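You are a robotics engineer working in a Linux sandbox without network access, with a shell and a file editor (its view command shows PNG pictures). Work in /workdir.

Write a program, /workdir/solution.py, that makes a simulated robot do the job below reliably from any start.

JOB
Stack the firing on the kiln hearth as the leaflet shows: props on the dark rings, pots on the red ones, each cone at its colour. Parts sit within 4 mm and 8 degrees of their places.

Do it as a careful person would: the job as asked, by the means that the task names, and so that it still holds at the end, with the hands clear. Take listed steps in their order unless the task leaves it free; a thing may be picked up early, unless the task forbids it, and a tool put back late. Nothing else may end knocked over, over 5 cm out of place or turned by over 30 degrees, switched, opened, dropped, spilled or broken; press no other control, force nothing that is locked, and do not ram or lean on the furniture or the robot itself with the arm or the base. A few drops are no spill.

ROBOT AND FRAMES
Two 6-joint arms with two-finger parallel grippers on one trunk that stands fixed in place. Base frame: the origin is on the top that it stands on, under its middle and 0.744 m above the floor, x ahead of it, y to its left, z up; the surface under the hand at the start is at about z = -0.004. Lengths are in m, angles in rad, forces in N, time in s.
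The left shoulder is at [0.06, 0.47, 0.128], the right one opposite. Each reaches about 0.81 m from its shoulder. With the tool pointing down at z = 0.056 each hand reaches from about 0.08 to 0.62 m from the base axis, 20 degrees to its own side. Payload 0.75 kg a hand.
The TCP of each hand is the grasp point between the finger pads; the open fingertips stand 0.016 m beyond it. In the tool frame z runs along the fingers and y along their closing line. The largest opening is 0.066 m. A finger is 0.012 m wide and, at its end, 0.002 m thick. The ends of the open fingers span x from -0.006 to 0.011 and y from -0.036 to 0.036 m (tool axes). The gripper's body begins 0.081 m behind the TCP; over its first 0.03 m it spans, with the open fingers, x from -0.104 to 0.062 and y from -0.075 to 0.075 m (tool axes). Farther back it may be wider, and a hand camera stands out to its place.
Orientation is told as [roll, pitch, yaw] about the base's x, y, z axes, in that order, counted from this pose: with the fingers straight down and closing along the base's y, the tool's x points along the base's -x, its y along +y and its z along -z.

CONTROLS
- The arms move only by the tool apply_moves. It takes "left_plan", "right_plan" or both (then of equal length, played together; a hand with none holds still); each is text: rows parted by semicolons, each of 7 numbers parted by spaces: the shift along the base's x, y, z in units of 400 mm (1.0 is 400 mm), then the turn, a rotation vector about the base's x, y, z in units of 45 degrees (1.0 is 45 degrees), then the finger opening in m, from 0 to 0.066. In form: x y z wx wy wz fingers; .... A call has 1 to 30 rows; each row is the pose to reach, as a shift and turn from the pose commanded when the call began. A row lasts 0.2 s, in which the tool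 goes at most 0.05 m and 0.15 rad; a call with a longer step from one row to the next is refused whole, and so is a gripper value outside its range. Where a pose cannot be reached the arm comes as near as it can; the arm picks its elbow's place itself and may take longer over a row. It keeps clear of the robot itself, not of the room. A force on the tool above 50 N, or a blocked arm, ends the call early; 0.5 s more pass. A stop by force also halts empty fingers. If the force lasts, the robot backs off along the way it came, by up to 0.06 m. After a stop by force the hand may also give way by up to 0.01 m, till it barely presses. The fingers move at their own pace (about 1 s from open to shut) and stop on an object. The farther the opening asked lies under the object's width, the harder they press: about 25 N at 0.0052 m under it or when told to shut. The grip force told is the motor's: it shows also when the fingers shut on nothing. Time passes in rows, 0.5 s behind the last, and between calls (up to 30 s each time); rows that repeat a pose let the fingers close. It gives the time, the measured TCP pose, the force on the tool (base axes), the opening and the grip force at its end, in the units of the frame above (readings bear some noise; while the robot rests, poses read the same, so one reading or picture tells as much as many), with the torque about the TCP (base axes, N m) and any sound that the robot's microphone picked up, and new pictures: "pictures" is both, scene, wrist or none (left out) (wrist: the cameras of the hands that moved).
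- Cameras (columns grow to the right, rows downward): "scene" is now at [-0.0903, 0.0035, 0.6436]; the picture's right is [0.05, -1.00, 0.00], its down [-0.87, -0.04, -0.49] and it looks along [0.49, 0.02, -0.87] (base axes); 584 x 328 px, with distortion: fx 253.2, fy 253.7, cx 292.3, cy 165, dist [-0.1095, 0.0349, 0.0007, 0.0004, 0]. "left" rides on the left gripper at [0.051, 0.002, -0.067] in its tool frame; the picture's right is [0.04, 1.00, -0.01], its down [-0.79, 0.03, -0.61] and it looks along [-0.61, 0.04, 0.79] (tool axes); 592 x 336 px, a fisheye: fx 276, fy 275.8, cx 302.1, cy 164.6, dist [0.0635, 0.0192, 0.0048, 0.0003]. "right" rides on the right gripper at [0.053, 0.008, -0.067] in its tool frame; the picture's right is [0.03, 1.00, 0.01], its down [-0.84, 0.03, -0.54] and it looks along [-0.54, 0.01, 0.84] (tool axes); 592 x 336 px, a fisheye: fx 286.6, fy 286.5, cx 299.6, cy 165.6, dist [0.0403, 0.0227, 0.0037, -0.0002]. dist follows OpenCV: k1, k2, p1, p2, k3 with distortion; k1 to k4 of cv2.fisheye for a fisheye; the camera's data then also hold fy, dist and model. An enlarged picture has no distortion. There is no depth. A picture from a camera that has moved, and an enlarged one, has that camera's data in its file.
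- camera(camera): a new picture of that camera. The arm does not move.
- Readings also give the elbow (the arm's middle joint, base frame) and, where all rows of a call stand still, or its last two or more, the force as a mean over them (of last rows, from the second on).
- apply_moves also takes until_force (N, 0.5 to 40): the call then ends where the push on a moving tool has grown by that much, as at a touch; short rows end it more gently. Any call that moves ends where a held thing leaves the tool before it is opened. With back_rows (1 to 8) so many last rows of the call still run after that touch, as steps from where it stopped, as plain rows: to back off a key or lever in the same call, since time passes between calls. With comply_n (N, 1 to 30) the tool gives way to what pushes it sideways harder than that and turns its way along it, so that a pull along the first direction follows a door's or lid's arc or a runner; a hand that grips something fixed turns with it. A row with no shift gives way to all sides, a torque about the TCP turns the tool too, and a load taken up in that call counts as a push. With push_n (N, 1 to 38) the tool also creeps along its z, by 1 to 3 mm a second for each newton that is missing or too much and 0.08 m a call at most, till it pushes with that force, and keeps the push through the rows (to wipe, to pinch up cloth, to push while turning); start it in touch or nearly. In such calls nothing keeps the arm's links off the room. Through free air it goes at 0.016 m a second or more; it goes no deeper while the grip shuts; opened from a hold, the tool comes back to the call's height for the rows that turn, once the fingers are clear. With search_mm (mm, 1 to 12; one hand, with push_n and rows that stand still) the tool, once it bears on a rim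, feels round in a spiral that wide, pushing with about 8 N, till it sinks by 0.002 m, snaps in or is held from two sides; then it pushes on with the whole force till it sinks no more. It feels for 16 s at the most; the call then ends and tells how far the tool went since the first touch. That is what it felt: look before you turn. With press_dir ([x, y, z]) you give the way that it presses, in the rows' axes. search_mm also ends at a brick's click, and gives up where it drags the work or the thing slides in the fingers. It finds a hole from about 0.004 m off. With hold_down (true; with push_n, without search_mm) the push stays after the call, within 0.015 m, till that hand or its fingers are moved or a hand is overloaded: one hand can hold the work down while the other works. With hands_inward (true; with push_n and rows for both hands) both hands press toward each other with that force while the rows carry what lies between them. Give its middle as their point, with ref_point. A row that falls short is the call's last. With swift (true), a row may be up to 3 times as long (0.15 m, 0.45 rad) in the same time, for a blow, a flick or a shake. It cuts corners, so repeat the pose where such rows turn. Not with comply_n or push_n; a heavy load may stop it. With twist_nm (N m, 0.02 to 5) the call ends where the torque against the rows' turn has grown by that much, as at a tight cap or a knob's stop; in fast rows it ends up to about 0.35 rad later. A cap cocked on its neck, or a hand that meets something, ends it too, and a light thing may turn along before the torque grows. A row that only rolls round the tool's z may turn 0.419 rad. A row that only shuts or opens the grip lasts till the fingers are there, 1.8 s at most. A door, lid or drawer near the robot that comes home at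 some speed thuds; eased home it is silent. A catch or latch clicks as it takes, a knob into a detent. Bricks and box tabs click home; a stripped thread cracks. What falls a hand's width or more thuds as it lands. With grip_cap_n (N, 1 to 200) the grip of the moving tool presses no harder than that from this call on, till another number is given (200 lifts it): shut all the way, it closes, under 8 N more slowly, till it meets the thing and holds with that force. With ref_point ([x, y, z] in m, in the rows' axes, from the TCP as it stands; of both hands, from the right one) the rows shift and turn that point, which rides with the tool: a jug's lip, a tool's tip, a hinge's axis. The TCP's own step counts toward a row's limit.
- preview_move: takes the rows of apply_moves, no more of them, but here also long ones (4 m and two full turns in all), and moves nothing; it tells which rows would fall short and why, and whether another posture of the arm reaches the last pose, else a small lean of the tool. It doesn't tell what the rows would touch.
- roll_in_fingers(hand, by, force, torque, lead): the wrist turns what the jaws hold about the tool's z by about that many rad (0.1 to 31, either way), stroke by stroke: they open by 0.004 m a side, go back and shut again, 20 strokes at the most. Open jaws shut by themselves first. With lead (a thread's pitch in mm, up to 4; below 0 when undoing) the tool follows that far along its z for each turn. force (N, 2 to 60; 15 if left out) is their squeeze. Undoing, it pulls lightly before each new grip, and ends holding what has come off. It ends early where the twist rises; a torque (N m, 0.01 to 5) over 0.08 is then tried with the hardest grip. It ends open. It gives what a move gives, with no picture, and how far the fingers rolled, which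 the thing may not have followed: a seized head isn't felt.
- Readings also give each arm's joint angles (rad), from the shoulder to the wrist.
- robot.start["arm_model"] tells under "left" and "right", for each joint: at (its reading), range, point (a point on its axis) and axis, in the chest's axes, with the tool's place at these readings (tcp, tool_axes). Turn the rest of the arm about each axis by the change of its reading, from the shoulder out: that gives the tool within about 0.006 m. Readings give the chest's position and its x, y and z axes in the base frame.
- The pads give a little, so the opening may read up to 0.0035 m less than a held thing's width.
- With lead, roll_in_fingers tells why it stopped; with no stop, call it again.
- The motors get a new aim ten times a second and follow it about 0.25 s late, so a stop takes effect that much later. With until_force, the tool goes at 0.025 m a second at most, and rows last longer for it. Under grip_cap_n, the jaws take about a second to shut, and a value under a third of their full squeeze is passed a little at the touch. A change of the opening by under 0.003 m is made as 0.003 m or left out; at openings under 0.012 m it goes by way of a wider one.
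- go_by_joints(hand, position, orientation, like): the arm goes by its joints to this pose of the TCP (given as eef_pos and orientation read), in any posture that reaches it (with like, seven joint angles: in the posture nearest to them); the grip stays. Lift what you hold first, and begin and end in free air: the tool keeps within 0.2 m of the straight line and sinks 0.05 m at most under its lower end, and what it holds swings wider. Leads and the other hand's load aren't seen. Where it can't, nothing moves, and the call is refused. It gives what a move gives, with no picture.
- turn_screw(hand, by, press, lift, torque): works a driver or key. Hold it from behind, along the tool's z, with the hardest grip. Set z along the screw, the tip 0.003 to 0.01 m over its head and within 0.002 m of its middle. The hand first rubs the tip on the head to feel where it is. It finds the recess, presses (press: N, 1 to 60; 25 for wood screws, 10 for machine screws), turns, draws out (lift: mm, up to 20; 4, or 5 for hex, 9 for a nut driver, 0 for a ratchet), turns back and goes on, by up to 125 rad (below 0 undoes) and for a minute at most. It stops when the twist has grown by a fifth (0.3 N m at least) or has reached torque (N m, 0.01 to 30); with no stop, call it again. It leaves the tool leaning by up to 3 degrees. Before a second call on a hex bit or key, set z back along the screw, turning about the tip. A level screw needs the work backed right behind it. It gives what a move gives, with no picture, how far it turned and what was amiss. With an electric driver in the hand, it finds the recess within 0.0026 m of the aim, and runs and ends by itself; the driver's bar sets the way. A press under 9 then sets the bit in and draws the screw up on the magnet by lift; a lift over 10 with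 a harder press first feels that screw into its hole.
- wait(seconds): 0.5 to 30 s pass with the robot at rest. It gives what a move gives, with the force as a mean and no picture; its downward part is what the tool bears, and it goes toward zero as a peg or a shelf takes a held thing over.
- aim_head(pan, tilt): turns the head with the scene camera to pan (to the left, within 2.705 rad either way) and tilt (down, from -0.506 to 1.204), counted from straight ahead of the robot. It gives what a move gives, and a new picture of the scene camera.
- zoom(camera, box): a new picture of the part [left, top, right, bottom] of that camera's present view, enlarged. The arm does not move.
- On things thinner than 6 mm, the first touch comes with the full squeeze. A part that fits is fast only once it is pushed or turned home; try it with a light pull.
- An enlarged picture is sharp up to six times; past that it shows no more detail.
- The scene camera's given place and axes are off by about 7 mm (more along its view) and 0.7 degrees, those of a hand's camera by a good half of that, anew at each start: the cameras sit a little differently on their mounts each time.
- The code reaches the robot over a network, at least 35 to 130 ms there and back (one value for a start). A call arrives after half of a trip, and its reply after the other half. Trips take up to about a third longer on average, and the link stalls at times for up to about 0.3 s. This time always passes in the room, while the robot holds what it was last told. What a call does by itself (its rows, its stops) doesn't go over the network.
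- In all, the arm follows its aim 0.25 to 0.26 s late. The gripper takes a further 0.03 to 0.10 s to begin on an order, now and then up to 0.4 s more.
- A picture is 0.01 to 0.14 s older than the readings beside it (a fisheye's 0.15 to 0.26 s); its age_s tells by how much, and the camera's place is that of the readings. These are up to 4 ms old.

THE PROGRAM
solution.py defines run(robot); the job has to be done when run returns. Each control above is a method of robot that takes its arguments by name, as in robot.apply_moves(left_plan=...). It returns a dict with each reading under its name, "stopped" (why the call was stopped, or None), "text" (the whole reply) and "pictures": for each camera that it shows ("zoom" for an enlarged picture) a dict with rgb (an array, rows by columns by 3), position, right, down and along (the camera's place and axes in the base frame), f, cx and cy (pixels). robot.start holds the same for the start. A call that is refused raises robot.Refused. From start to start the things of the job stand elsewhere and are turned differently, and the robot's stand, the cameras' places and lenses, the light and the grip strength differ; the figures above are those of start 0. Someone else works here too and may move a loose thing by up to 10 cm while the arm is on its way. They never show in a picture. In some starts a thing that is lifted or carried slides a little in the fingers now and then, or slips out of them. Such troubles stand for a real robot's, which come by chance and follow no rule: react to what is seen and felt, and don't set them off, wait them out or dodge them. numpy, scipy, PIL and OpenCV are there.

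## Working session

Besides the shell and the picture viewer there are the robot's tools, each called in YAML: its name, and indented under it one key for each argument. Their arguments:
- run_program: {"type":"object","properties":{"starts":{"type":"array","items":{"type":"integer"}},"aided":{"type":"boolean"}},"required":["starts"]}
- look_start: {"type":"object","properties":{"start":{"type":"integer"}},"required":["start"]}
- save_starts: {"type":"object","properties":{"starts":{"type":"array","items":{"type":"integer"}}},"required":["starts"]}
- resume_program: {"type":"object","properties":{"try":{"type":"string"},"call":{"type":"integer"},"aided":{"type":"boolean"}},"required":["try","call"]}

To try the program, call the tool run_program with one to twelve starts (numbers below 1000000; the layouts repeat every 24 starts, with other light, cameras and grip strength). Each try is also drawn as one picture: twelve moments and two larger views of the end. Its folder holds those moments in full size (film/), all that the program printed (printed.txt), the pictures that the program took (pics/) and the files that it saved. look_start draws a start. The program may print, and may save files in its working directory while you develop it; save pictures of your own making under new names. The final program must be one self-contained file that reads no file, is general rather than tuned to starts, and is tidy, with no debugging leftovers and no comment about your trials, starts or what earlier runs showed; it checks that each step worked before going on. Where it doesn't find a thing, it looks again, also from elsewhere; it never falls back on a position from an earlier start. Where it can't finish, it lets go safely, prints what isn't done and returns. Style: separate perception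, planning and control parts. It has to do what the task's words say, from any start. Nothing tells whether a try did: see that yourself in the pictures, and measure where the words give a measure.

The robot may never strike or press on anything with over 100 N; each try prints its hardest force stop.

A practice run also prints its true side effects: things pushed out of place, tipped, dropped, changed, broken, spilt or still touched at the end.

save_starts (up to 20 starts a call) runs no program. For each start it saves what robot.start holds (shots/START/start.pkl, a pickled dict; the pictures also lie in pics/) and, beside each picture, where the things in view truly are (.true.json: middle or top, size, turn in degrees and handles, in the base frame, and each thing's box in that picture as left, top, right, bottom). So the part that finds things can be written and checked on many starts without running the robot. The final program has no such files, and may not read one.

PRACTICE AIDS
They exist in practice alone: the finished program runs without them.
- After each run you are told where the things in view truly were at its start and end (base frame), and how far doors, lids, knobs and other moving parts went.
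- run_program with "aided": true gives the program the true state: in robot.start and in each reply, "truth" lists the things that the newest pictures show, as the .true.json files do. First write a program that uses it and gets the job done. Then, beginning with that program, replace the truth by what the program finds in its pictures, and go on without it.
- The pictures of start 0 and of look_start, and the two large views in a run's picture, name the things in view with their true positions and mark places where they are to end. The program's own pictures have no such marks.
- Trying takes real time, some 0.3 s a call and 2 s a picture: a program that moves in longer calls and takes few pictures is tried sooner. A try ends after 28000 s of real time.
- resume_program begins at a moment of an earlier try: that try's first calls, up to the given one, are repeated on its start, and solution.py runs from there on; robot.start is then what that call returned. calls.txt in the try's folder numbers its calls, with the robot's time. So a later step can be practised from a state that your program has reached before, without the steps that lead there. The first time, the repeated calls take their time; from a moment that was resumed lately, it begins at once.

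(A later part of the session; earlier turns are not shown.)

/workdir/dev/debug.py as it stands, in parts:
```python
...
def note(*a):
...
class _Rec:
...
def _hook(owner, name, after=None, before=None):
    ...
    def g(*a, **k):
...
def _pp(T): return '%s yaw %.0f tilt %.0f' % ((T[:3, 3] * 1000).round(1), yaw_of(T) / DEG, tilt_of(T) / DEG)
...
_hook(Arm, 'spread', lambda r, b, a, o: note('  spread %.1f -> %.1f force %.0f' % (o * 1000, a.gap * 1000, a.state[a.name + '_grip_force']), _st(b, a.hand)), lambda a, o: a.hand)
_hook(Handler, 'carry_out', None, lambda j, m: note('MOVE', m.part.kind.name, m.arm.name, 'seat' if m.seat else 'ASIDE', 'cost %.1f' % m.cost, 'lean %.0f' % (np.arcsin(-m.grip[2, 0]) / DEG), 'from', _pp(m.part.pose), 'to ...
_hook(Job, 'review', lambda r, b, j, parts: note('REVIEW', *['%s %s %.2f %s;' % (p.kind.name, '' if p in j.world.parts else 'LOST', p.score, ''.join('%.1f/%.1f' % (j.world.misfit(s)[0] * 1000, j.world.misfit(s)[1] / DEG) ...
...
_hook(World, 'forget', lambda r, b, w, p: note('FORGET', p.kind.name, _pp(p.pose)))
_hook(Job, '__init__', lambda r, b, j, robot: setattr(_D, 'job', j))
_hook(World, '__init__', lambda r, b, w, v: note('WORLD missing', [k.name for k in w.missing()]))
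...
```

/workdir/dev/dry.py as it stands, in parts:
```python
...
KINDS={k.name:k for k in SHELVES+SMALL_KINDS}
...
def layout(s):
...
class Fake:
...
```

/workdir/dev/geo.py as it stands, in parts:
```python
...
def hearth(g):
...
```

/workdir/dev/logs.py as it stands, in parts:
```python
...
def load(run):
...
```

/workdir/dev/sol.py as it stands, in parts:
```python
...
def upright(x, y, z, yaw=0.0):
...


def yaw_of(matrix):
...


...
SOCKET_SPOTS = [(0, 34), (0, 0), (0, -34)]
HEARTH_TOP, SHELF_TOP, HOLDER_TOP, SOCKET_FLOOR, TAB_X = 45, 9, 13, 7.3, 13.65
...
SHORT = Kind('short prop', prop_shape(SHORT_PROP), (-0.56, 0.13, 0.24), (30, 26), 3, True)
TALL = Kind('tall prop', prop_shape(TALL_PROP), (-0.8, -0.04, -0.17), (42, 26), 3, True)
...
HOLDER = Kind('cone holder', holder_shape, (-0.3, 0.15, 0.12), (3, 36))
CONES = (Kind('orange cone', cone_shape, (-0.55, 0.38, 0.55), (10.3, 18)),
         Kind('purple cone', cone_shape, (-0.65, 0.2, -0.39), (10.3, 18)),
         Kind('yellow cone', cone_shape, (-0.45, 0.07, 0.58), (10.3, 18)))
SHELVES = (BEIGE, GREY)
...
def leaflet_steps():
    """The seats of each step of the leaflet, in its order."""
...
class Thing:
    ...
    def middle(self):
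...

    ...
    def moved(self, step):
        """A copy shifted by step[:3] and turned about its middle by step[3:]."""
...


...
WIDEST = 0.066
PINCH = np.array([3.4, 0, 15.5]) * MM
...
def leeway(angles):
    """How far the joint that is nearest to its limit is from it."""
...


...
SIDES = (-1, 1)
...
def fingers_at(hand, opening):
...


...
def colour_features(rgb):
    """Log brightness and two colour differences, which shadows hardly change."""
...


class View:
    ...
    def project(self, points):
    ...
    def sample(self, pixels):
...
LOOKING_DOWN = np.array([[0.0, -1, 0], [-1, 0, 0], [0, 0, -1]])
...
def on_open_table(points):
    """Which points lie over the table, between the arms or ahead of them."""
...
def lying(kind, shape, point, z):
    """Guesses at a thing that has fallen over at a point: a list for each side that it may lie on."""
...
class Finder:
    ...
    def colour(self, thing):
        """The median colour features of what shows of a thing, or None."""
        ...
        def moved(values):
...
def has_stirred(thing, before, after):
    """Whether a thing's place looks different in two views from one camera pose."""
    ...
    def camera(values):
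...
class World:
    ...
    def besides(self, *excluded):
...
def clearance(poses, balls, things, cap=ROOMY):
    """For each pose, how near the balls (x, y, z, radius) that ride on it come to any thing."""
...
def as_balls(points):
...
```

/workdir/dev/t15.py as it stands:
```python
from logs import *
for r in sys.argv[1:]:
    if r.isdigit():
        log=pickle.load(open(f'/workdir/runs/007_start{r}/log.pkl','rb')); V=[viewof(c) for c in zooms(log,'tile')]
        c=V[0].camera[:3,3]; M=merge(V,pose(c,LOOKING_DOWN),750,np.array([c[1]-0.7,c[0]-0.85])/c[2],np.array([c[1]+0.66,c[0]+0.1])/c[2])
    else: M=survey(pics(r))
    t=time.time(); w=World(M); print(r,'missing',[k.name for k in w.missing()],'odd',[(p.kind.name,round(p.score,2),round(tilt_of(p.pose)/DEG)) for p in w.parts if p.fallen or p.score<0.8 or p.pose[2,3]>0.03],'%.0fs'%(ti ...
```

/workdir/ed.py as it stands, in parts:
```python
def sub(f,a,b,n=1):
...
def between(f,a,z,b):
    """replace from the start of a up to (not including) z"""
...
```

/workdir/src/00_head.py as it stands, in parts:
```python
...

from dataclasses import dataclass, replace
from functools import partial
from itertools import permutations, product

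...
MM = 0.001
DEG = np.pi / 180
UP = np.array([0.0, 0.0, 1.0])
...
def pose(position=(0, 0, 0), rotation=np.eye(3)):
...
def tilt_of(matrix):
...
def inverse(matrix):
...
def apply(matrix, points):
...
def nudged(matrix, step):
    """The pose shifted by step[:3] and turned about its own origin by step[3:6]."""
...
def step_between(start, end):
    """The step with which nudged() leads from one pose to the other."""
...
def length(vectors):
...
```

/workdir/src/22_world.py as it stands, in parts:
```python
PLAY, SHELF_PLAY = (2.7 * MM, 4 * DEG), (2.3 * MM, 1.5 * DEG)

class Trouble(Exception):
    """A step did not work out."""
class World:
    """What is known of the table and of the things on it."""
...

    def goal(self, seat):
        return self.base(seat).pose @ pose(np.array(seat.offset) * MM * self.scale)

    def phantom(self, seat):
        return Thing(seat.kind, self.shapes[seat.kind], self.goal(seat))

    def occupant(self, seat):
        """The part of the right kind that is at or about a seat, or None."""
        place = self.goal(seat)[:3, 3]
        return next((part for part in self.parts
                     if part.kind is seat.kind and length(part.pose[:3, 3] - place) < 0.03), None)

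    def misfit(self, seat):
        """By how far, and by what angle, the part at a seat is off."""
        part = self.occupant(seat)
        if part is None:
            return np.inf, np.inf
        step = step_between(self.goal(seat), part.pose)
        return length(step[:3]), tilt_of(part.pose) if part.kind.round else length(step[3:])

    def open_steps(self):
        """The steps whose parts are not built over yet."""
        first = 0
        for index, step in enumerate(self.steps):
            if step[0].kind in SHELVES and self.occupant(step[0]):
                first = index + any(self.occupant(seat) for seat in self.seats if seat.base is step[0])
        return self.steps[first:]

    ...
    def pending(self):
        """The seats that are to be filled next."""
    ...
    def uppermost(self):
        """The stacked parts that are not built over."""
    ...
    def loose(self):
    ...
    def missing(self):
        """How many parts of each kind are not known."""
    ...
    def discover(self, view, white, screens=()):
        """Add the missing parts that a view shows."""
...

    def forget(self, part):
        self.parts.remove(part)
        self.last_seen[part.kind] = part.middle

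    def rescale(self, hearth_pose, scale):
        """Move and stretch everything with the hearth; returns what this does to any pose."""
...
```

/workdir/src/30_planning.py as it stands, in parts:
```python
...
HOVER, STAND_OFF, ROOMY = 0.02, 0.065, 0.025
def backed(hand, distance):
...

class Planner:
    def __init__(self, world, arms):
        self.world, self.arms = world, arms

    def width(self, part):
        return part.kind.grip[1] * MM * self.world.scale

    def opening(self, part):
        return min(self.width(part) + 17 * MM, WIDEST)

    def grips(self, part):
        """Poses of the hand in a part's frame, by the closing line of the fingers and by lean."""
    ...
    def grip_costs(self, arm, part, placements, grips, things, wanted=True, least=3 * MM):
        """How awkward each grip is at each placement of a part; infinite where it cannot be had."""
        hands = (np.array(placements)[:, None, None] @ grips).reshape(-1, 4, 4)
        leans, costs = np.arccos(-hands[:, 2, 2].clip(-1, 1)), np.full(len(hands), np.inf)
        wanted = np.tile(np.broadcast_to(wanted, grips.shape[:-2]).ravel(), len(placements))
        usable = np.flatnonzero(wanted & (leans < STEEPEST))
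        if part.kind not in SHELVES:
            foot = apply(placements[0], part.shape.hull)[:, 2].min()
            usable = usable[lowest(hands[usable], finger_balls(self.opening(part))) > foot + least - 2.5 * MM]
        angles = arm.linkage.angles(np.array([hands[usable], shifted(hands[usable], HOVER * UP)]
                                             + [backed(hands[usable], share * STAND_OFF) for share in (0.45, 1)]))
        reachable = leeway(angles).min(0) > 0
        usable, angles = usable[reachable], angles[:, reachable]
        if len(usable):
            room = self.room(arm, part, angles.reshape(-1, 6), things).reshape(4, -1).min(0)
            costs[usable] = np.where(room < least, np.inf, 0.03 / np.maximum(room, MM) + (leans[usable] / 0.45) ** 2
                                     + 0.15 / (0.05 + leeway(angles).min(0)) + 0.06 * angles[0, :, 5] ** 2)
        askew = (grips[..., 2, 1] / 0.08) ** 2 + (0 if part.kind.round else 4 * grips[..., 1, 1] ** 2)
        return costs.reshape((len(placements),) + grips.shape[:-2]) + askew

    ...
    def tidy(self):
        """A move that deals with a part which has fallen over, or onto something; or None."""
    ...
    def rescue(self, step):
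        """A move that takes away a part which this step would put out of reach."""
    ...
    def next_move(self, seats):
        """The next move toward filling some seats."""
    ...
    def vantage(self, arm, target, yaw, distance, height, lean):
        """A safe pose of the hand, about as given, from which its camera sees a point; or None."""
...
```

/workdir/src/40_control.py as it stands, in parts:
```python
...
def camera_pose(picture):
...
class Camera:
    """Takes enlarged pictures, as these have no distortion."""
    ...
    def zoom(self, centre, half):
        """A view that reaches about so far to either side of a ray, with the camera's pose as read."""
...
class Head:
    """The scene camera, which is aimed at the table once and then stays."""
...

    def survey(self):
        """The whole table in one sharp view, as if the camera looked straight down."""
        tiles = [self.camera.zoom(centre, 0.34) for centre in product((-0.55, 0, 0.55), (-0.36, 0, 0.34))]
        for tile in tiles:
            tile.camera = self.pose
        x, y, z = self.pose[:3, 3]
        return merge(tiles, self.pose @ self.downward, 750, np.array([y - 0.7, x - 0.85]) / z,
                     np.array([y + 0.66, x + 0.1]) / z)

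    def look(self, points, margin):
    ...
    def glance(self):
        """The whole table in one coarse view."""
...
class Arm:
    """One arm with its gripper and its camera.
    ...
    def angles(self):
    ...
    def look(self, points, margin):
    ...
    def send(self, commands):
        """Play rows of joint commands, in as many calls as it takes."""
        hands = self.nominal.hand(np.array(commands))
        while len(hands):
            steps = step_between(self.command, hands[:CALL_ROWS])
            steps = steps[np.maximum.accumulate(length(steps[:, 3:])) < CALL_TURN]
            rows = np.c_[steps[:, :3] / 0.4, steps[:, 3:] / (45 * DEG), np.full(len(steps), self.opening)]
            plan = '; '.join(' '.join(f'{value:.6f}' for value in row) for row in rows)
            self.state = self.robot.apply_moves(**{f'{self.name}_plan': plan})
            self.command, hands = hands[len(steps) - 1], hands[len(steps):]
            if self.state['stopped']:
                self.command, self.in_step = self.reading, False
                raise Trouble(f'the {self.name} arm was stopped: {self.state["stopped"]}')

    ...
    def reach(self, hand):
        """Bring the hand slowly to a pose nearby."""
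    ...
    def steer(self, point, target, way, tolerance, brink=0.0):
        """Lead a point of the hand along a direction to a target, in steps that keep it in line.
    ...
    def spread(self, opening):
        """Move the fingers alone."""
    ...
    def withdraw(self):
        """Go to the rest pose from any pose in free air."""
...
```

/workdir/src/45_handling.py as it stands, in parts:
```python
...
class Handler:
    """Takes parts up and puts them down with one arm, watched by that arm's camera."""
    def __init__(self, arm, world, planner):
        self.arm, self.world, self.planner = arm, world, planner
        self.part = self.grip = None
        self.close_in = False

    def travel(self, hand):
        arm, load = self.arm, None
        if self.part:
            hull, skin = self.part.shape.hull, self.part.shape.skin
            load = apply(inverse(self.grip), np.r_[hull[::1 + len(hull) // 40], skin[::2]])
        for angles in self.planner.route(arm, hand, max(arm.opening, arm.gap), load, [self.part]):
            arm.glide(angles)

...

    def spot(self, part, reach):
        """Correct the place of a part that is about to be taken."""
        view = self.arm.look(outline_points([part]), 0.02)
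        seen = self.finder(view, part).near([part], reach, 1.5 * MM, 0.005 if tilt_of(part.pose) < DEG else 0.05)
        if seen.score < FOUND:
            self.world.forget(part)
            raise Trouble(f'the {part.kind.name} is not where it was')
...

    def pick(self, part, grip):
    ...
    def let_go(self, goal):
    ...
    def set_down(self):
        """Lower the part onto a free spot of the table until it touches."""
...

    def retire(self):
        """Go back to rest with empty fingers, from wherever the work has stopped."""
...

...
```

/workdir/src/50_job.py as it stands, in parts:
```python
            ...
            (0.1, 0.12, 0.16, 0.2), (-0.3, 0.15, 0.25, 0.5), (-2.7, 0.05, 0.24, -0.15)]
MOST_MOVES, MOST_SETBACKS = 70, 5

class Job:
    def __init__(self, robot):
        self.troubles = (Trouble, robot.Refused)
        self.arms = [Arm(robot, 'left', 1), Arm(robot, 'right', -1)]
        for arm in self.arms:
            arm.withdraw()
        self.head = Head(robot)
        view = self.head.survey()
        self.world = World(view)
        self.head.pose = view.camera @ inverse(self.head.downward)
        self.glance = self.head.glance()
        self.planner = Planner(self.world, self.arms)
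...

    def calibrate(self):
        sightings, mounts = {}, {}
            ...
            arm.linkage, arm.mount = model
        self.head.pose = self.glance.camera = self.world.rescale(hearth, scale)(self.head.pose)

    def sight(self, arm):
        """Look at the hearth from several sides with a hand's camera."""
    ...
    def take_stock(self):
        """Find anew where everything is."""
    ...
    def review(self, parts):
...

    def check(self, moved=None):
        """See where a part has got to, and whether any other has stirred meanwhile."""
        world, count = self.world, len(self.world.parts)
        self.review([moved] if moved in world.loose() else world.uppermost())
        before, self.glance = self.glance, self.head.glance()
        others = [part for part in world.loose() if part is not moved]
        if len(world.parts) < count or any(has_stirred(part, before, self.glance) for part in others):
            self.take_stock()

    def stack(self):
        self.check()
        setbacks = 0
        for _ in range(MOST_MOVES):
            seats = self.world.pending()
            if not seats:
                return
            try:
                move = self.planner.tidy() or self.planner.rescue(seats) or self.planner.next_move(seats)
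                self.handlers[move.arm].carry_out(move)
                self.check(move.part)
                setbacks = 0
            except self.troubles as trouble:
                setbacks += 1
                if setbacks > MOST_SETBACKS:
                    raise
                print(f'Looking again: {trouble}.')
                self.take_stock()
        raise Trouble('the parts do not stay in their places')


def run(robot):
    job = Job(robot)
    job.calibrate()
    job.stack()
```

```bash
cd /workdir && python3 - <<'E'
from ed import *
between('src/22_world.py','    def goal(self, seat):','    def phantom(','''    def offset(self, seat):
        return pose(np.array(seat.offset) * MM * self.scale)

    def plumb(self, seat):
        """Where a seat would be if everything beneath it sat exactly right."""
        return self.hearth.pose if seat is None else self.plumb(seat.base) @ self.offset(seat)

    def places(self, seat):
        """A seat as its base has it; on a shelf, the part should also stand plumb over the hearth."""
        base = self.base(seat)
        return [base.pose @ self.offset(seat)] + ([self.plumb(seat)] if base.kind in SHELVES else [])

    def goal(self, seat):
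        places = self.places(seat)
        return nudged(places[0], 0.4 * step_between(places[0], places[-1]))

''')
between('src/22_world.py','    def occupant(self, seat):','    def open_steps(','''    def occupant(self, seat):
        """The part of the right kind that is at or about a seat, or None."""
        place = self.plumb(seat)[:3, 3]
        return next((part for part in self.parts
                     if part.kind is seat.kind and length(part.pose[:3, 3] - place) < 0.03), None)

    def misfit(self, seat):
        """By how far, and by what angle, the part at a seat is off."""
        part = self.occupant(seat)
        if part is None:
            return np.inf, np.inf
        steps = step_between(np.array(self.places(seat)), part.pose)
        return length(steps[:, :3]).max(), tilt_of(part.pose) if part.kind.round else length(steps[:, 3:]).max()

''')
sub('src/22_world.py','(2.7 * MM, 4 * DEG), (2.3 * MM, 1.5 * DEG)','(2.9 * MM, 5 * DEG), (2.3 * MM, 1.2 * DEG)')
sub('src/22_world.py','''    def forget(self, part):''','''    def read_tabs(self, view, holder):
        """Give each socket of the holder to the cone that has the colour of its tab."""
        tabs = apply(holder.pose, np.array([(TAB_X, y, HOLDER_TOP) for _, y in SOCKET_SPOTS]) * MM * self.scale)
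        hues = colour_features(view.sample(view.project(tabs)))[:, 1:]
        order = max(permutations(CONES), key=lambda kinds: np.sum(hues * [kind.colour[1:] for kind in kinds]))
        for seat, kind in zip(self.steps[-1], order):
            seat.kind = kind

    def forget(self, part):''')
between('src/50_job.py','MOST_MOVES','    def calibrate(','''LOOKOUTS = [np.array([x, side * y, 0.0]) for x, y in ((0.48, 0.2), (0.42, 0.45), (0.2, 0.35), (0.05, 0.15)) for side in SIDES]
MOST_MOVES, MOST_SETBACKS = 70, 6


class Job:
    def __init__(self, robot):
        self.robot, self.troubles = robot, (Trouble, robot.Refused)
        self.arms = [Arm(robot, 'left', 1), Arm(robot, 'right', -1)]
        self.head = self.world = self.planner = self.glance = None
        self.handlers = {}

    def persist(self, action):
        """Do something; where it fails, clear the arms away, look again and try anew."""
        for attempt in range(MOST_SETBACKS):
            try:
                if attempt and self.world:
                    self.clear_away()
                    self.take_stock()
                return action()
            except self.troubles as trouble:
                print(f'Setback: {trouble}.')
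        raise Trouble('the same step has failed again and again')

    def look_around(self):
        for arm in self.arms:
            arm.withdraw()
        self.head = Head(self.robot, 0.12 if self.head and not self.head.pan else 0.0)
        view = self.head.survey()
        self.world = World(view)
        self.head.pose = view.camera @ inverse(self.head.downward)
        self.glance = self.head.glance()
        self.planner = Planner(self.world, self.arms)
        self.handlers = {arm: Handler(arm, self.world, self.planner) for arm in self.arms}

''') if False else None
s=open('src/50_job.py').read()
i=s.index('MOST_MOVES, MOST'); j=s.index('    def calibrate(')
s=s[:i]+'''LOOKOUTS = [np.array([x, side * y, 0.0]) for x, y in ((0.48, 0.2), (0.42, 0.45), (0.2, 0.35), (0.05, 0.15)) for side in SIDES]
MOST_MOVES, MOST_SETBACKS = 70, 6


class Job:
    def __init__(self, robot):
        self.troubles = (Trouble, robot.Refused)
        self.head, self.arms = Head(robot), [Arm(robot, 'left', 1), Arm(robot, 'right', -1)]
        self.world = self.planner = self.glance = None
        self.pans, self.handlers = cycle((0.0, 0.15, -0.15)), {}

    def persist(self, action):
        """Do something; where it fails, clear the arms away, look again and try anew."""
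        for attempt in range(MOST_SETBACKS):
            try:
                if attempt and self.world:
                    for handler in self.handlers.values():
                        handler.retire()
                    self.take_stock()
                return action()
            except self.troubles as trouble:
                print(f'Setback: {trouble}.')
        raise Trouble('the same step has failed again and again')

    def look_around(self):
        for arm in self.arms:
            arm.withdraw()
        self.head.aim(next(self.pans))
        view = self.head.survey()
        self.world = World(view)
        self.head.pose = view.camera @ inverse(self.head.downward)
        self.glance = self.head.glance()
        self.planner = Planner(self.world, self.arms)
        self.handlers = {arm: Handler(arm, self.world, self.planner) for arm in self.arms}

'''+s[j:]
i=s.index('    def check(self')
s=s[:i]+'''    def check(self, moved=None):
        """See where a part has got to, and whether any other has stirred meanwhile."""
        world, count = self.world, len(self.world.parts)
        if moved and tilt_of(moved.pose) > DEG:
            world.forget(moved)
        self.review([moved] if moved in world.loose() else world.uppermost())
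        before, self.glance = self.glance, self.head.glance()
        others = [part for part in world.loose() if part is not moved]
        if len(world.parts) < count or any(has_stirred(part, before, self.glance) for part in others):
            self.take_stock()

    def hunt(self, kind):
        """Search with the hands' cameras for a part that the head does not see."""
        world, count = self.world, self.world.missing()[kind]
        origin = world.last_seen.get(kind, world.hearth.middle)
        for place in sorted([origin] + LOOKOUTS, key=lambda point: length(point - origin)):
            arm = max(self.arms, key=lambda other: other.side * place[1])
            yaw = np.arctan2(*(place - arm.linkage.shoulder[:3, 3])[1::-1])
            hand = self.planner.vantage(arm, place, yaw, 0.02, 0.24, 0.1)
            if hand is not None:
                self.handlers[arm].scout(hand)
            if world.missing().get(kind, 0) < count:
                return

    def advance(self):
        """Make the next move; tells whether there was any left to make."""
        world, planner = self.world, self.planner
        seats = world.pending()
        if not seats:
            return False
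        if seats[0].kind in CONES and len(seats) == len(CONES):
            holder = world.base(seats[0])
            world.read_tabs(self.head.look(holder.corners, 0.01), holder)
        for kind in {seat.kind for seat in seats}:
            if kind in world.missing():
                self.hunt(kind)
        move = planner.tidy() or planner.rescue(seats) or planner.next_move(seats)
        self.handlers[move.arm].carry_out(move)
        self.check(move.part)
        return True

    def stack(self):
        self.persist(self.look_around)
        self.persist(self.calibrate)
        for _ in range(MOST_MOVES):
            if not self.persist(self.advance):
                return
        raise Trouble('the parts do not stay in their places')

    def abandon(self, trouble):
        """Let go of everything, and tell what is not done."""
        for handler in self.handlers.values():
            for resort in (handler.retire, handler.lower_here, handler.retire):
                with suppress(*self.troubles):
                    resort()
        steps = map(self.world.unfilled, self.world.open_steps()) if self.world else leaflet_steps()
        print(f'Stopped, as {trouble}. Not in place:', ', '.join(seat.kind.name for step in steps for seat in step))


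def run(robot):
    job = Job(robot)
    try:
        job.stack()
        print('The firing is stacked.')
    except job.troubles as trouble:
        job.abandon(trouble)
'''
s=s.replace('''self.world.rescale(hearth, scale)(self.head.pose)
''','''self.world.rescale(hearth, scale)(self.head.pose)
        self.check()
''')
open('src/50_job.py','w').write(s)
sub('src/00_head.py','from dataclasses','from contextlib import suppress\nfrom dataclasses')
sub('src/00_head.py','import permutations, product','import cycle, permutations, product')
between('src/40_control.py','''    def __init__(self, robot):
        robot.aim_head''','    def survey(','''    def __init__(self, robot):
        self.robot, self.camera = robot, Camera(robot, 'scene')
        self.pose = self.downward = None

    def aim(self, pan):
        self.robot.aim_head(pan=pan, tilt=1.08)
        self.pose = camera_pose(self.robot.camera(camera='scene')['pictures']['scene'])
        self.downward = inverse(self.pose) @ pose(self.pose[:3, 3], LOOKING_DOWN)

''')
sub('src/40_control.py','''{self.state["stopped"]}')''','''{self.state["stopped"].split(";")[0]}')''')
sub('src/45_handling.py','self.close_in = False\n\n','self.close_in = self.abroad = False\n\n')
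sub('src/45_handling.py','''        arm, load = self.arm, None
''','''        arm, load, self.abroad = self.arm, None, True
''')
sub('src/45_handling.py','''    def spot(self''','''    def scout(self, hand):
        """Look for missing parts from a pose of the hand."""
        arm = self.arm
        arm.opening = WIDEST
        self.travel(hand)
        view = arm.camera.zoom((0, -0.4), 0.9)
        view.camera = arm.hand @ arm.mount
        self.world.discover(view, arm.white, fingers_at(arm.hand, arm.gap))
        self.retire()

    def spot(self''')
between('src/45_handling.py','    def retire(self):',None,'''    def lower_here(self):
        """As a last resort, lower what is held until it meets something, and let go."""
        arm = self.arm
        if self.part and arm.holds:
            while arm.steer(PINCH, apply(arm.hand, PINCH) - HOVER * UP, -UP, 5 * MM)[2] > -HOVER / 3:
                self.close_in = True
            self.let_go(arm.hand @ inverse(self.grip))

    def retire(self):
        """Go back to rest with empty fingers, from wherever the work has stopped."""
        arm = self.arm
        if self.part and arm.holds:
            self.set_down()
        elif self.part:
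            self.part.pose = arm.hand @ inverse(self.grip)
            self.world.forget(self.part)
            self.part = None
        elif arm.holds:
            arm.spread(arm.gap + 0.017)
        if self.close_in:
            hand, self.close_in = arm.hand, False
            for distance in (0.3 * STAND_OFF, STAND_OFF):
                if leeway(arm.linkage.angles(backed(hand, distance))) > -0.1:
                    arm.reach(backed(hand, distance))
        if self.abroad:
            self.travel(arm.rest)
            self.abroad = False
        if not arm.in_step:
            arm.withdraw()

    def carry_out(self, move):
        hands = [move.part.pose @ move.grip, move.goal @ move.grip]
        try:
            self.pick(move.part, move.grip)
            self.place(move.goal, move.seat and self.world.base(move.seat))
        except Trouble:
            self.planner.failures += hands[:1 + self.arm.holds]
            raise
        self.retire()
''')
sub('src/30_planning.py','''        self.world, self.arms = world, arms
''','''        self.world, self.arms = world, arms
        self.failures = []
''')
sub('src/30_planning.py','''class Planner:
''','''class Planner:
    """Chooses moves and ways. failures holds poses of the hand that are better not tried again."""

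''')
sub('src/30_planning.py','''        askew = (grips''','''            for failure in self.failures:
                costs[usable] += 3 * (length(step_between(failure, hands[usable]) / ([0.03] * 3 + [0.45] * 3)) < 1)
        askew = (grips''')
sub('dev/debug.py',"_hook(Job, '__init__',","_hook(World, 'read_tabs', lambda r, b, w, v, h: note('TABS', [s.kind.name for s in w.steps[-1]]))\n_hook(Handler, 'scout', lambda r, b, h, hand: note('SCOUT', h.arm.name, _pp(hand), 'new', [(p.kind.name, _pp(p.pose), round(p.score, 2)) for p in h.world.parts if p not in b]), lambda h, hand: list(h.world.parts))\n_hook(Job, '__init__',")
sub('dev/debug.py',"np.arcsin(-m.grip[2, 0])","np.arctan2(-m.grip[2, 0], -m.grip[2, 2])")
E
cat build.py; python3 build.py - && cd dev && cat >> t15.py <<'E'
    h=[p for p in w.parts if p.kind is HOLDER][0]; w.read_tabs(M,h); print('   ',[s.kind.name[0] for s in w.steps[-1]], (colour_features(M.sample(M.project(apply(h.pose, np.array([(TAB_X, y, HOLDER_TOP) for _, y in SOCKET_SPOTS]) * MM * w.scale))))-w.white)[:,1:].ravel())
E
python3 t15.py 0 1 2 3 4 5 > /tmp/o1 & cd /workdir/dev; python3 t15.py 6 7 8 018_start9 10 11; wait; cat /tmp/o1
```

```text
import glob,sys
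src='\n\n'.join(open(f).read().rstrip('\n')+'\n' for f in sorted(glob.glob('/workdir/src/*.py')))
open('/workdir/dev/sol.py','w').write(src)
if sys.argv[1:]!=['-']:
    open('/workdir/solution.py','w').write(src+''.join('\n\n'+open(f).read() for f in sys.argv[1:]))
6 missing [] odd [] 13s
    ['o', 'p', 'y'] [ 0.263  0.551  0.199 -0.276  0.015  0.557]
7 missing [] odd [('orange cone', 0.77, 0), ('vase', 0.76, 0)] 20s
    ['o', 'p', 'y'] [ 0.328  0.488  0.182 -0.33  -0.056 -0.169]
8 missing [] odd [] 16s
    ['o', 'p', 'y'] [ 0.375  0.527  0.184 -0.363  0.071  0.561]
018_start9 missing [] odd [] 11s
    ['o', 'p', 'y'] [ 0.328  0.62   0.188 -0.316  0.036  0.593]
10 missing [] odd [] 10s
    ['o', 'p', 'y'] [ 0.385  0.468  0.171 -0.357  0.094  0.568]
11 missing [] odd [] 8s
    ['o', 'p', 'y'] [ 0.317  0.587  0.196 -0.306  0.042  0.545]
0 missing [] odd [] 9s
    ['o', 'p', 'y'] [ 0.303  0.501  0.186 -0.28   0.052  0.485]
1 missing [] odd [('orange cone', 0.8, 0), ('yellow cone', 0.79, 0)] 11s
    ['o', 'p', 'y'] [ 0.374  0.507  0.189 -0.358  0.083  0.533]
2 missing [] odd [] 8s
    ['o', 'p', 'y'] [ 0.335  0.525  0.179 -0.302  0.054  0.555]
3 missing [] odd [('lid', 0.78, 0)] 15s
    ['o', 'p', 'y'] [ 0.298  0.376  0.164 -0.285  0.058  0.403]
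4 missing [] odd [] 8s
    ['o', 'p', 'y'] [ 0.365  0.431  0.194 -0.339  0.079  0.454]
5 missing [] odd [('yellow cone', 0.76, 0)] 11s
    ['o', 'p', 'y'] [ 0.361  0.448  0.182 -0.356  0.075  0.505]
```

```bash
cd /workdir && cat > dev/drop.py <<'E'
# ---- practice only: let go of parts on purpose to exercise the recovery ----
class _X: rng = np.random.default_rng(int(_tm.time() * 1000) % 100000); armed = False; done = []; P = 0.5; KINDS = None
def _arm_drop(h, goal, base):
    k = h.part.kind
    _X.armed = (k not in SHELVES if _X.KINDS is None else k in _X.KINDS) and not h.part.fallen and _X.done.count(k) < (k.count + 1) // 2 and _X.rng.random() < _X.P and h; _X.rows = _X.rng.integers(5, 9)
_hook(Handler, 'place', None, _arm_drop)
_hook(Handler, 'inspect', None, lambda *a: setattr(_X, 'armed', False))
_send = Arm.send
def _send2(a, rows):
    if not _X.armed: return _send(a, rows)
    if len(rows) < _X.rows + 1: _X.rows = max(_X.rows - len(rows), 3); return _send(a, rows)
    h, _X.armed = _X.armed, False; _X.done.append(h.part.kind)
    hands = a.nominal.hand(np.array(rows[:_X.rows + 1])); steps = step_between(a.command, hands); o = np.zeros(len(steps)); o[-3:] = min(a.gap + 0.008, 0.066)
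    a.state = a.robot.apply_moves(**{a.name + '_plan': '; '.join(' '.join('%.6f' % v for v in r) for r in np.c_[steps[:, :3] / 0.4, steps[:, 3:] / (45 * DEG), o])}); a.command = hands[-1]
    note('DROP', h.part.kind.name, _pp(a.hand @ inverse(h.grip))); a.spread(0); raise Trouble('dropped on purpose')
Arm.send = _send2
E
python3 build.py dev/debug.py dev/drop.py; cat > dev/t17.py <<'E'
"""random fallen parts, planner only"""
from logs import *
import collections
rng=np.random.default_rng(int(sys.argv[1]))
for trial in range(int(sys.argv[2])):
    s=rng.choice([0,1,2,3,4,5,6,7,8,10,11]); w=layout(s); i=rng.choice([i for i,x in enumerate(w.seats) if x.kind not in SHELVES])
    for seat in w.seats[:i]: [p for p in w.loose() if p.kind is seat.kind][0].pose=w.goal(seat)
    p=[p for p in w.loose() if p.kind is w.seats[i].kind][0]; m=p.middle
    while True:
        S=lying(p.kind,p.shape,m+rng.normal(size=3)*0.05,w.table); S=[x for x in S if tilt_of(x[0].pose)<150*DEG or (rng.random()<0.2 and p.kind not in (SHORT,TALL))]; g=S[rng.integers(len(S))][rng.integers(24)]
        if clearance(g.pose[None],as_balls(p.shape.skin),w.besides(p)+w.rack)>0 and on_open_table(g.middle): break
    p.pose=g.pose; arms=[Fake('left',1),Fake('right',-1)]; P=Planner(w,arms); out=[]; t0=tilt_of(p.pose)/DEG; at=p.middle[:2]; gap=clearance(g.pose[None],as_balls(p.shape.skin),w.besides(*w.loose()),0.2)[0]
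    for k in range(7):
        mv=P.tidy()
        if mv is None: break
        out.append('%s%.0f>%.0f'%('' if mv.part is p else 'u',mv.cost,tilt_of(mv.goal)/DEG)); mv.part.pose=mv.goal if tilt_of(mv.goal)>50*DEG else upright(*mv.goal[:2,3],w.table,yaw_of(mv.goal))
    print('FAIL' if p.fallen else 'ok  ',s,p.kind.name,'%.0f'%t0,at,'gap %.0f'%(gap*1000),*out,flush=True)
E
cd dev; nohup python3 t17.py 1 70 > /tmp/o17 2>&1 &
```

```text
(no output)
```

run_program:
  starts: [5,11,6,8]
  aided: true

```text
start 5: the program ran to its end; ended at 38 s after 78 calls; force stops 0; side effects: none; picture: runs/019_start5/film.png
truly, at the start (base frame, m): short prop middle [0.187, -0.046, 0.765], turned -39.0 degrees; short prop middle [0.284, 0.142, 0.765], turned 10.0 degrees; tall prop middle [0.144, 0.056, 0.773], turned -132.0 degrees; tall prop middle [0.276, -0.1, 0.773], turned -70.0 degrees; tall prop middle [0.443, -0.257, 0.773], turned -52.0 degrees; beige kiln shelf middle [0.468, 0.304, 0.759], turned 79.0 degrees; grey kiln shelf middle [0.314, 0.34, 0.759], turned 77.0 degrees; tasting cup middle [0.187, -0.162, 0.76], turned -135.0 degrees; tasting cup middle [0.401, -0.463, 0.76], turned -7.0 degrees; bud vase middle [0.588, -0.509, 0.768], turned 84.0 degrees; salt jar middle [0.228, -0.424, 0.759], turned 82.0 degrees; yellow cone middle [0.249, -0.017, 0.77], turned -114.0 degrees; purple cone middle [0.383, -0.347, 0.77], turned -70.0 degrees; orange cone middle [0.421, -0.403, 0.77], turned -30.0 degrees
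truly, at the end (base frame, m): 
Setback: the hearth is not to be seen.
Setback: the hearth is not to be seen.
Setback: the hearth is not to be seen.
Setback: the hearth is not to be seen.
Setback: the hearth is not to be seen.
Setback: the hearth is not to be seen.
Stopped, as the same step has failed again and again. Not in place: short prop, short prop, short prop, cup, cup, cup, cup, beige shelf, tall prop, tall prop, tall prop, vase, vase, grey shelf, jar, cone holder, lid, orange cone, purple cone, yellow cone
calls 78 cpu 16

start 11: the program ran to its end; ended at 1362 s after 892 calls; force stops 0; side effects: none; picture: runs/019_start11/film.png
truly, at the start (base frame, m): short prop middle [0.165, -0.364, 0.017], turned 5.0 degrees; short prop middle [0.035, -0.079, 0.017], turned -165.0 degrees; short prop middle [0.23, 0.199, 0.017], turned 116.0 degrees; tall prop middle [0.231, 0.023, 0.025], turned 30.0 degrees; tall prop middle [0.134, 0.178, 0.025], turned 140.0 degrees; tall prop middle [0.433, -0.195, 0.025], turned -79.0 degrees; beige kiln shelf middle [0.314, 0.409, 0.009], turned -96.0 degrees; grey kiln shelf middle [0.501, 0.409, 0.01], turned -100.0 degrees; tasting cup middle [0.114, -0.227, 0.012], turned 49.0 degrees; tasting cup middle [0.557, -0.269, 0.012], turned 157.0 degrees; tasting cup middle [0.348, -0.208, 0.012], turned -122.0 degrees; tasting cup middle [0.484, -0.262, 0.012], turned -84.0 degrees; bud vase middle [0.473, -0.332, 0.02], turned 61.0 degrees; bud vase middle [0.336, -0.418, 0.02], turned -82.0 degrees; salt jar middle [0.317, -0.322, 0.011], turned -125.0 degrees; salt jar lid middle [0.226, -0.255, 0.006], turned -7.0 degrees
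truly, at the end (base frame, m): short prop middle [0.37, -0.045, 0.06], turned 151.0 degrees; short prop middle [0.335, 0.161, 0.06], turned 122.0 degrees; short prop middle [0.42, 0.156, 0.06], turned -163.0 degrees; tall prop middle [0.421, 0.155, 0.126], turned -44.0 degrees; tall prop middle [0.334, 0.158, 0.126], turned -165.0 degrees; tall prop middle [0.371, -0.044, 0.126], turned -52.0 degrees; beige kiln shelf middle [0.374, 0.056, 0.089], turned -92.0 degrees; grey kiln shelf middle [0.374, 0.057, 0.163], turned -92.0 degrees; tasting cup middle [0.34, 0.095, 0.056], turned -154.0 degrees; tasting cup middle [0.411, 0.092, 0.056], turned -51.0 degrees; tasting cup middle [0.336, 0.02, 0.056], turned -48.0 degrees; salt jar middle [0.282, -0.374, 0.015], turned -41.0 degrees; salt jar lid middle [0.226, -0.255, 0.006], turned -7.0 degrees; cone plaque middle [0.444, -0.417, -0.001], turned 118.0 degrees; yellow cone middle [0.241, -0.124, 0.022], turned -47.0 degrees; purple cone middle [0.119, 0.008, 0.022], turned -130.0 degrees
Setback: dropped on purpose.
Setback: dropped on purpose.
Setback: the fingers do not get around the short prop.
Setback: dropped on purpose.
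Setback: dropped on purpose.
Setback: the left arm was stopped: stopped in row 7 (left hand): the held thing left the tool.
Setback: dropped on purpose.
Setback: the fingers do not get around the jar.
Setback: row 1 steps farther than a row can; nothing moved.
Setback: row 1 steps farther than a row can; nothing moved.
Setback: row 1 steps farther than a row can; nothing moved.
Setback: row 1 steps farther than a row can; nothing moved.
Stopped, as the same step has failed again and again. Not in place: jar, cone holder, lid, orange cone, purple cone, yellow cone
calls 892 cpu 160

start 6: the program ran to its end; ended at 1527 s after 1019 calls; force stops 0; side effects: the hand isn't clear of kn vase1; picture: runs/019_start6/film.png
truly, at the start (base frame, m): short prop middle [0.113, 0.15, 0.021], turned -171.0 degrees; short prop middle [0.209, 0.181, 0.021], turned -41.0 degrees; short prop middle [0.111, 0.204, 0.021], turned 63.0 degrees; tall prop middle [0.178, 0.051, 0.029], turned -158.0 degrees; tall prop middle [0.184, -0.095, 0.029], turned 5.0 degrees; tall prop middle [0.205, 0.015, 0.029], turned -10.0 degrees; beige kiln shelf middle [0.259, 0.46, 0.013], turned -114.0 degrees; grey kiln shelf middle [0.432, 0.414, 0.012], turned -104.0 degrees; tasting cup middle [0.419, -0.32, 0.016], turned 27.0 degrees; tasting cup middle [0.368, -0.272, 0.016], turned -131.0 degrees; tasting cup middle [0.322, -0.129, 0.016], turned 119.0 degrees; tasting cup middle [0.133, -0.216, 0.016], turned -65.0 degrees; bud vase middle [0.147, -0.34, 0.024], turned -25.0 degrees; bud vase middle [0.357, -0.337, 0.024], turned 63.0 degrees; salt jar middle [0.298, -0.374, 0.015], turned -113.0 degrees; salt jar lid middle [0.482, -0.092, 0.009], turned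 151.0 degrees
truly, at the end (base frame, m): short prop middle [0.314, 0.194, 0.066], turned 157.0 degrees; tall prop middle [0.314, 0.192, 0.135], turned -131.0 degrees; tall prop middle [0.346, -0.019, 0.135], turned -41.0 degrees; tall prop middle [0.405, 0.188, 0.135], turned 9.0 degrees; beige kiln shelf middle [0.353, 0.086, 0.096], turned -93.0 degrees; grey kiln shelf middle [0.432, 0.414, 0.012], turned -104.0 degrees; tasting cup middle [0.386, 0.046, 0.061], turned -106.0 degrees; tasting cup middle [0.319, 0.127, 0.061], turned 50.0 degrees; tasting cup middle [0.392, 0.122, 0.061], turned 73.0 degrees; tasting cup middle [0.313, 0.049, 0.061], turned 14.0 degrees; bud vase middle [0.358, 0.151, 0.13], turned 97.0 degrees; bud vase middle [0.342, -0.015, 0.197], turned -52.0 degrees; salt jar middle [0.298, -0.374, 0.015], turned -113.0 degrees; salt jar lid middle [0.482, -0.092, 0.009], turned 151.0 degrees; cone plaque middle [0.251, -0.218, 0.002], turned -6.0 degrees; yellow cone middle [0.444, -0.161, 0.026], turned 82.0 degrees
Setback: dropped on purpose.
Setback: the left arm was stopped: stopped in row 7 (left hand): the held thing left the tool.
Setback: dropped on purpose.
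Setback: dropped on purpose.
Setback: dropped on purpose.
Setback: dropped on purpose.
Setback: dropped on purpose.
Setback: the fingers do not get around the vase.
Setback: the fingers do not get around the vase.
Setback: the fingers do not get around the vase.
Setback: the fingers do not get around the vase.
Setback: row 1 steps farther than a row can; nothing moved.
Setback: row 1 steps farther than a row can; nothing moved.
Setback: row 1 steps farther than a row can; nothing moved.
Setback: row 1 steps farther than a row can; nothing moved.
Setback: row 1 steps farther than a row can; nothing moved.
Setback: row 1 steps farther than a row can; nothing moved.
Stopped, as the same step has failed again and again. Not in place: vase, grey shelf, jar, cone holder, lid, orange cone, purple cone, yellow cone
calls 1019 cpu 167

start 8: the program ran to its end; ended at 1117 s after 826 calls; force stops 2, the hardest at 50 N; side effects: none; picture: runs/019_start8/film.png
truly, at the start (base frame, m): short prop middle [0.225, 0.037, 0.018], turned -102.0 degrees; short prop middle [0.099, 0.062, 0.018], turned 50.0 degrees; short prop middle [0.113, 0.015, 0.018], turned 88.0 degrees; tall prop middle [0.188, -0.168, 0.025], turned 33.0 degrees; tall prop middle [0.249, -0.166, 0.025], turned -125.0 degrees; tall prop middle [0.221, -0.251, 0.025], turned -144.0 degrees; beige kiln shelf middle [0.423, 0.279, 0.012], turned -85.0 degrees; grey kiln shelf middle [0.259, 0.282, 0.012], turned -98.0 degrees; tasting cup middle [0.47, -0.374, 0.013], turned -12.0 degrees; tasting cup middle [0.343, -0.321, 0.013], turned -4.0 degrees; tasting cup middle [0.29, -0.441, 0.013], turned 165.0 degrees; tasting cup middle [0.416, -0.494, 0.013], turned 63.0 degrees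; bud vase middle [0.378, -0.376, 0.021], turned -169.0 degrees; bud vase middle [0.428, -0.293, 0.021], turned -70.0 degrees; salt jar middle [0.253, -0.061, 0.012], turned -85.0 degrees; salt jar lid middle [0.161, -0.338, 0.007], turned -123.0 degrees
truly, at the end (base frame, m): short prop middle [0.335, 0.045, 0.06], turned 43.0 degrees; short prop middle [0.381, -0.155, 0.06], turned 43.0 degrees; tall prop middle [0.421, 0.044, 0.125], turned 89.0 degrees; tall prop middle [0.336, 0.043, 0.125], turned -64.0 degrees; tall prop middle [0.382, -0.154, 0.125], turned -159.0 degrees; beige kiln shelf middle [0.38, -0.055, 0.089], turned -89.0 degrees; grey kiln shelf middle [0.281, 0.27, 0.012], turned -98.0 degrees; tasting cup middle [0.344, -0.02, 0.056], turned -98.0 degrees; tasting cup middle [0.415, -0.018, 0.056], turned 64.0 degrees; tasting cup middle [0.345, -0.094, 0.056], turned -135.0 degrees; tasting cup middle [0.415, -0.092, 0.056], turned 144.0 degrees; bud vase middle [0.381, -0.116, 0.12], turned -128.0 degrees; bud vase middle [0.379, 0.006, 0.12], turned -54.0 degrees; salt jar middle [0.253, -0.061, 0.012], turned -85.0 degrees; salt jar lid middle [0.161, -0.338, 0.007], turned -123.0 degrees; cone plaque middle [0.569, -0.459, 0.0], turned 50.0 degrees
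Setback: dropped on purpose.
Setback: dropped on purpose.
Setback: dropped on purpose.
Setback: dropped on purpose.
Setback: dropped on purpose.
Setback: the left arm was stopped: stopped in row 2 (left hand): the force on the tool passed its limit at 50 N (the readings are from after the stop).
Setback: the fingers do not get around the grey shelf.
Setback: the fingers do not get around the grey shelf.
Setback: the fingers do not get around the grey shelf.
Setback: the fingers do not get around the grey shelf.
Setback: the left arm was stopped: stopped in row 2 (left hand): the force on the tool passed its limit at 50 N (the readings are from after the stop).
Stopped, as the same step has failed again and again. Not in place: grey shelf, jar, cone holder, lid, orange cone, purple cone, yellow cone
calls 826 cpu 111
```

```bash
cd /workdir/dev && python3 - <<'E'
from logs import *
for r in ('018_start5','019_start5'):
    L=load(r); s=L[0][3]; print(r); print(s['text'][:1500]); print({k:np.round(v['position'],3) for k,v in s['pictures'].items()})
    for x in L[1:4]: print(x[0],x[1],x[2],np.round(x[3]['left_eef_pos'],3),np.round(x[3]['right_eef_pos'],3),x[3].get('stopped'))
E
cat /tmp/o17 | awk '{print $1}' | sort | uniq -c; grep FAIL /tmp/o17
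```

```text
018_start5
t: 0.0
left_eef_pos: [0.3949, 0.4697, 0.2044]
left_orientation: [0.002, 0.009, 0.0]
left_ft_force: [-0.8, -0.1, -1.2]
left_wrist_torque: [-0.03, -0.01, 0.03]
left_opening: 0.0659
left_grip_force: 0.1
left_joint angles: [0.003, -0.07, 0.0, 1.733, -0.002, 1.489, 0.003]
left_elbow: [0.098, 0.4702, 0.4311]
right_eef_pos: [0.3091, -0.3202, 0.3282]
right_orientation: [-0.005, 0.007, 0.0]
right_ft_force: [0.0, 0.8, 0.7]
right_wrist_torque: [0.02, -0.01, 0.02]
right_opening: 0.0659
right_grip_force: 0.0
right_joint angles: [0.541, -0.171, 0.0, 1.422, 0.0, 1.899, 0.541]
right_elbow: [0.0671, -0.4659, 0.4339]
chest position: [-0.0001, 0.0002, 0.1278]
chest axes: [[1.0, 0.0004, 0.0], [-0.0004, 1.0, 0.0], [0.0, 0.0, 1.0]]
head pan, tilt: [0.079, 0.99]
{'scene': array([-0.086,  0.006,  0.649]), 'right': array([ 0.256, -0.318,  0.398]), 'left': array([0.348, 0.465, 0.274])}
1 go_by_joints {'hand': 'left', 'position': [0.3, 0.5, 0.28], 'orientation': [0, 0, 0]} [0.305 0.499 0.274] [ 0.309 -0.32   0.328] None
2 go_by_joints {'hand': 'right', 'position': [0.3, -0.5, 0.28], 'orientation': [0, 0, 0]} [0.304 0.499 0.275] [ 0.303 -0.499  0.275] None
3 aim_head {'pan': 0.0, 'tilt': 1.08} [0.304 0.499 0.275] [ 0.302 -0.499  0.274] None
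019_start5
t: 0.0
left_eef_pos: [0.2252, 0.4507, 0.1286]
left_orientation: [0.003, -0.363, -0.007]
left_ft_force: [-0.7, -0.7, -0.2]
left_wrist_torque: [0.0, 0.09, 0.04]
left_opening: 0.0659
left_grip_force: 0.1
left_joint angles: [0.002, -0.92, 0.0, 2.63, -0.003, 1.068, 0.0]
left_elbow: [-0.143, 0.4522, 0.3571]
right_eef_pos: [0.2209, -0.4898, 0.1296]
right_orientation: [-0.011, -0.382, 0.011]
right_ft_force: [-0.1, 1.1, 0.8]
right_wrist_torque: [0.02, 0.04, 0.02]
right_opening: 0.0659
right_grip_force: 0.0
right_joint angles: [0.007, -0.935, 0.0, 2.637, -0.007, 1.058, -0.005]
right_elbow: [-0.1509, -0.4889, 0.3539]
chest position: [-0.0026, -0.0183, 0.1278]
chest axes: [[1.0, -0.0048, -0.0001], [0.0048, 1.0, 0.0002], [0.0001, -0.0002, 1.0]]
head pan, tilt: [0.021, -0.12]
{'scene': array([-0.068, -0.016,  0.754]), 'right': array([ 0.145, -0.488,  0.174]), 'left': array([0.156, 0.446, 0.177])}
1 go_by_joints {'hand': 'left', 'position': [0.3, 0.5, 0.28], 'orientation': [0, 0, 0]} [0.298 0.479 0.276] [ 0.221 -0.49   0.13 ] None
2 go_by_joints {'hand': 'right', 'position': [0.3, -0.5, 0.28], 'orientation': [0, 0, 0]} [0.298 0.479 0.276] [ 0.294 -0.519  0.276] None
3 aim_head {'pan': 0.0, 'tilt': 1.08} [0.298 0.479 0.276] [ 0.294 -0.519  0.276] None
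     12 FAIL
     58 ok
FAIL 1 cone holder 90 [ 0.416 -0.434] gap 173 u8>0
FAIL 5 orange cone 97 [ 0.295 -0.323] gap 156 u8>0
FAIL 1 tall prop 90 [ 0.221 -0.11 ] gap 5 u9>0
FAIL 0 orange cone 108 [ 0.163 -0.299] gap 96 u8>0
FAIL 4 cone holder 90 [ 0.376 -0.381] gap 200
FAIL 10 vase 89 [ 0.383 -0.072] gap 8
FAIL 5 purple cone 108 [ 0.229 -0.283] gap 146
FAIL 11 yellow cone 90 [ 0.234 -0.116] gap 17
FAIL 4 purple cone 108 [ 0.148 -0.005] gap 62 u8>0
FAIL 8 purple cone 108 [ 0.498 -0.19 ] gap 19
FAIL 1 purple cone 90 [ 0.352 -0.186] gap 34
FAIL 6 cone holder 90 [ 0.283 -0.162] gap 92
```

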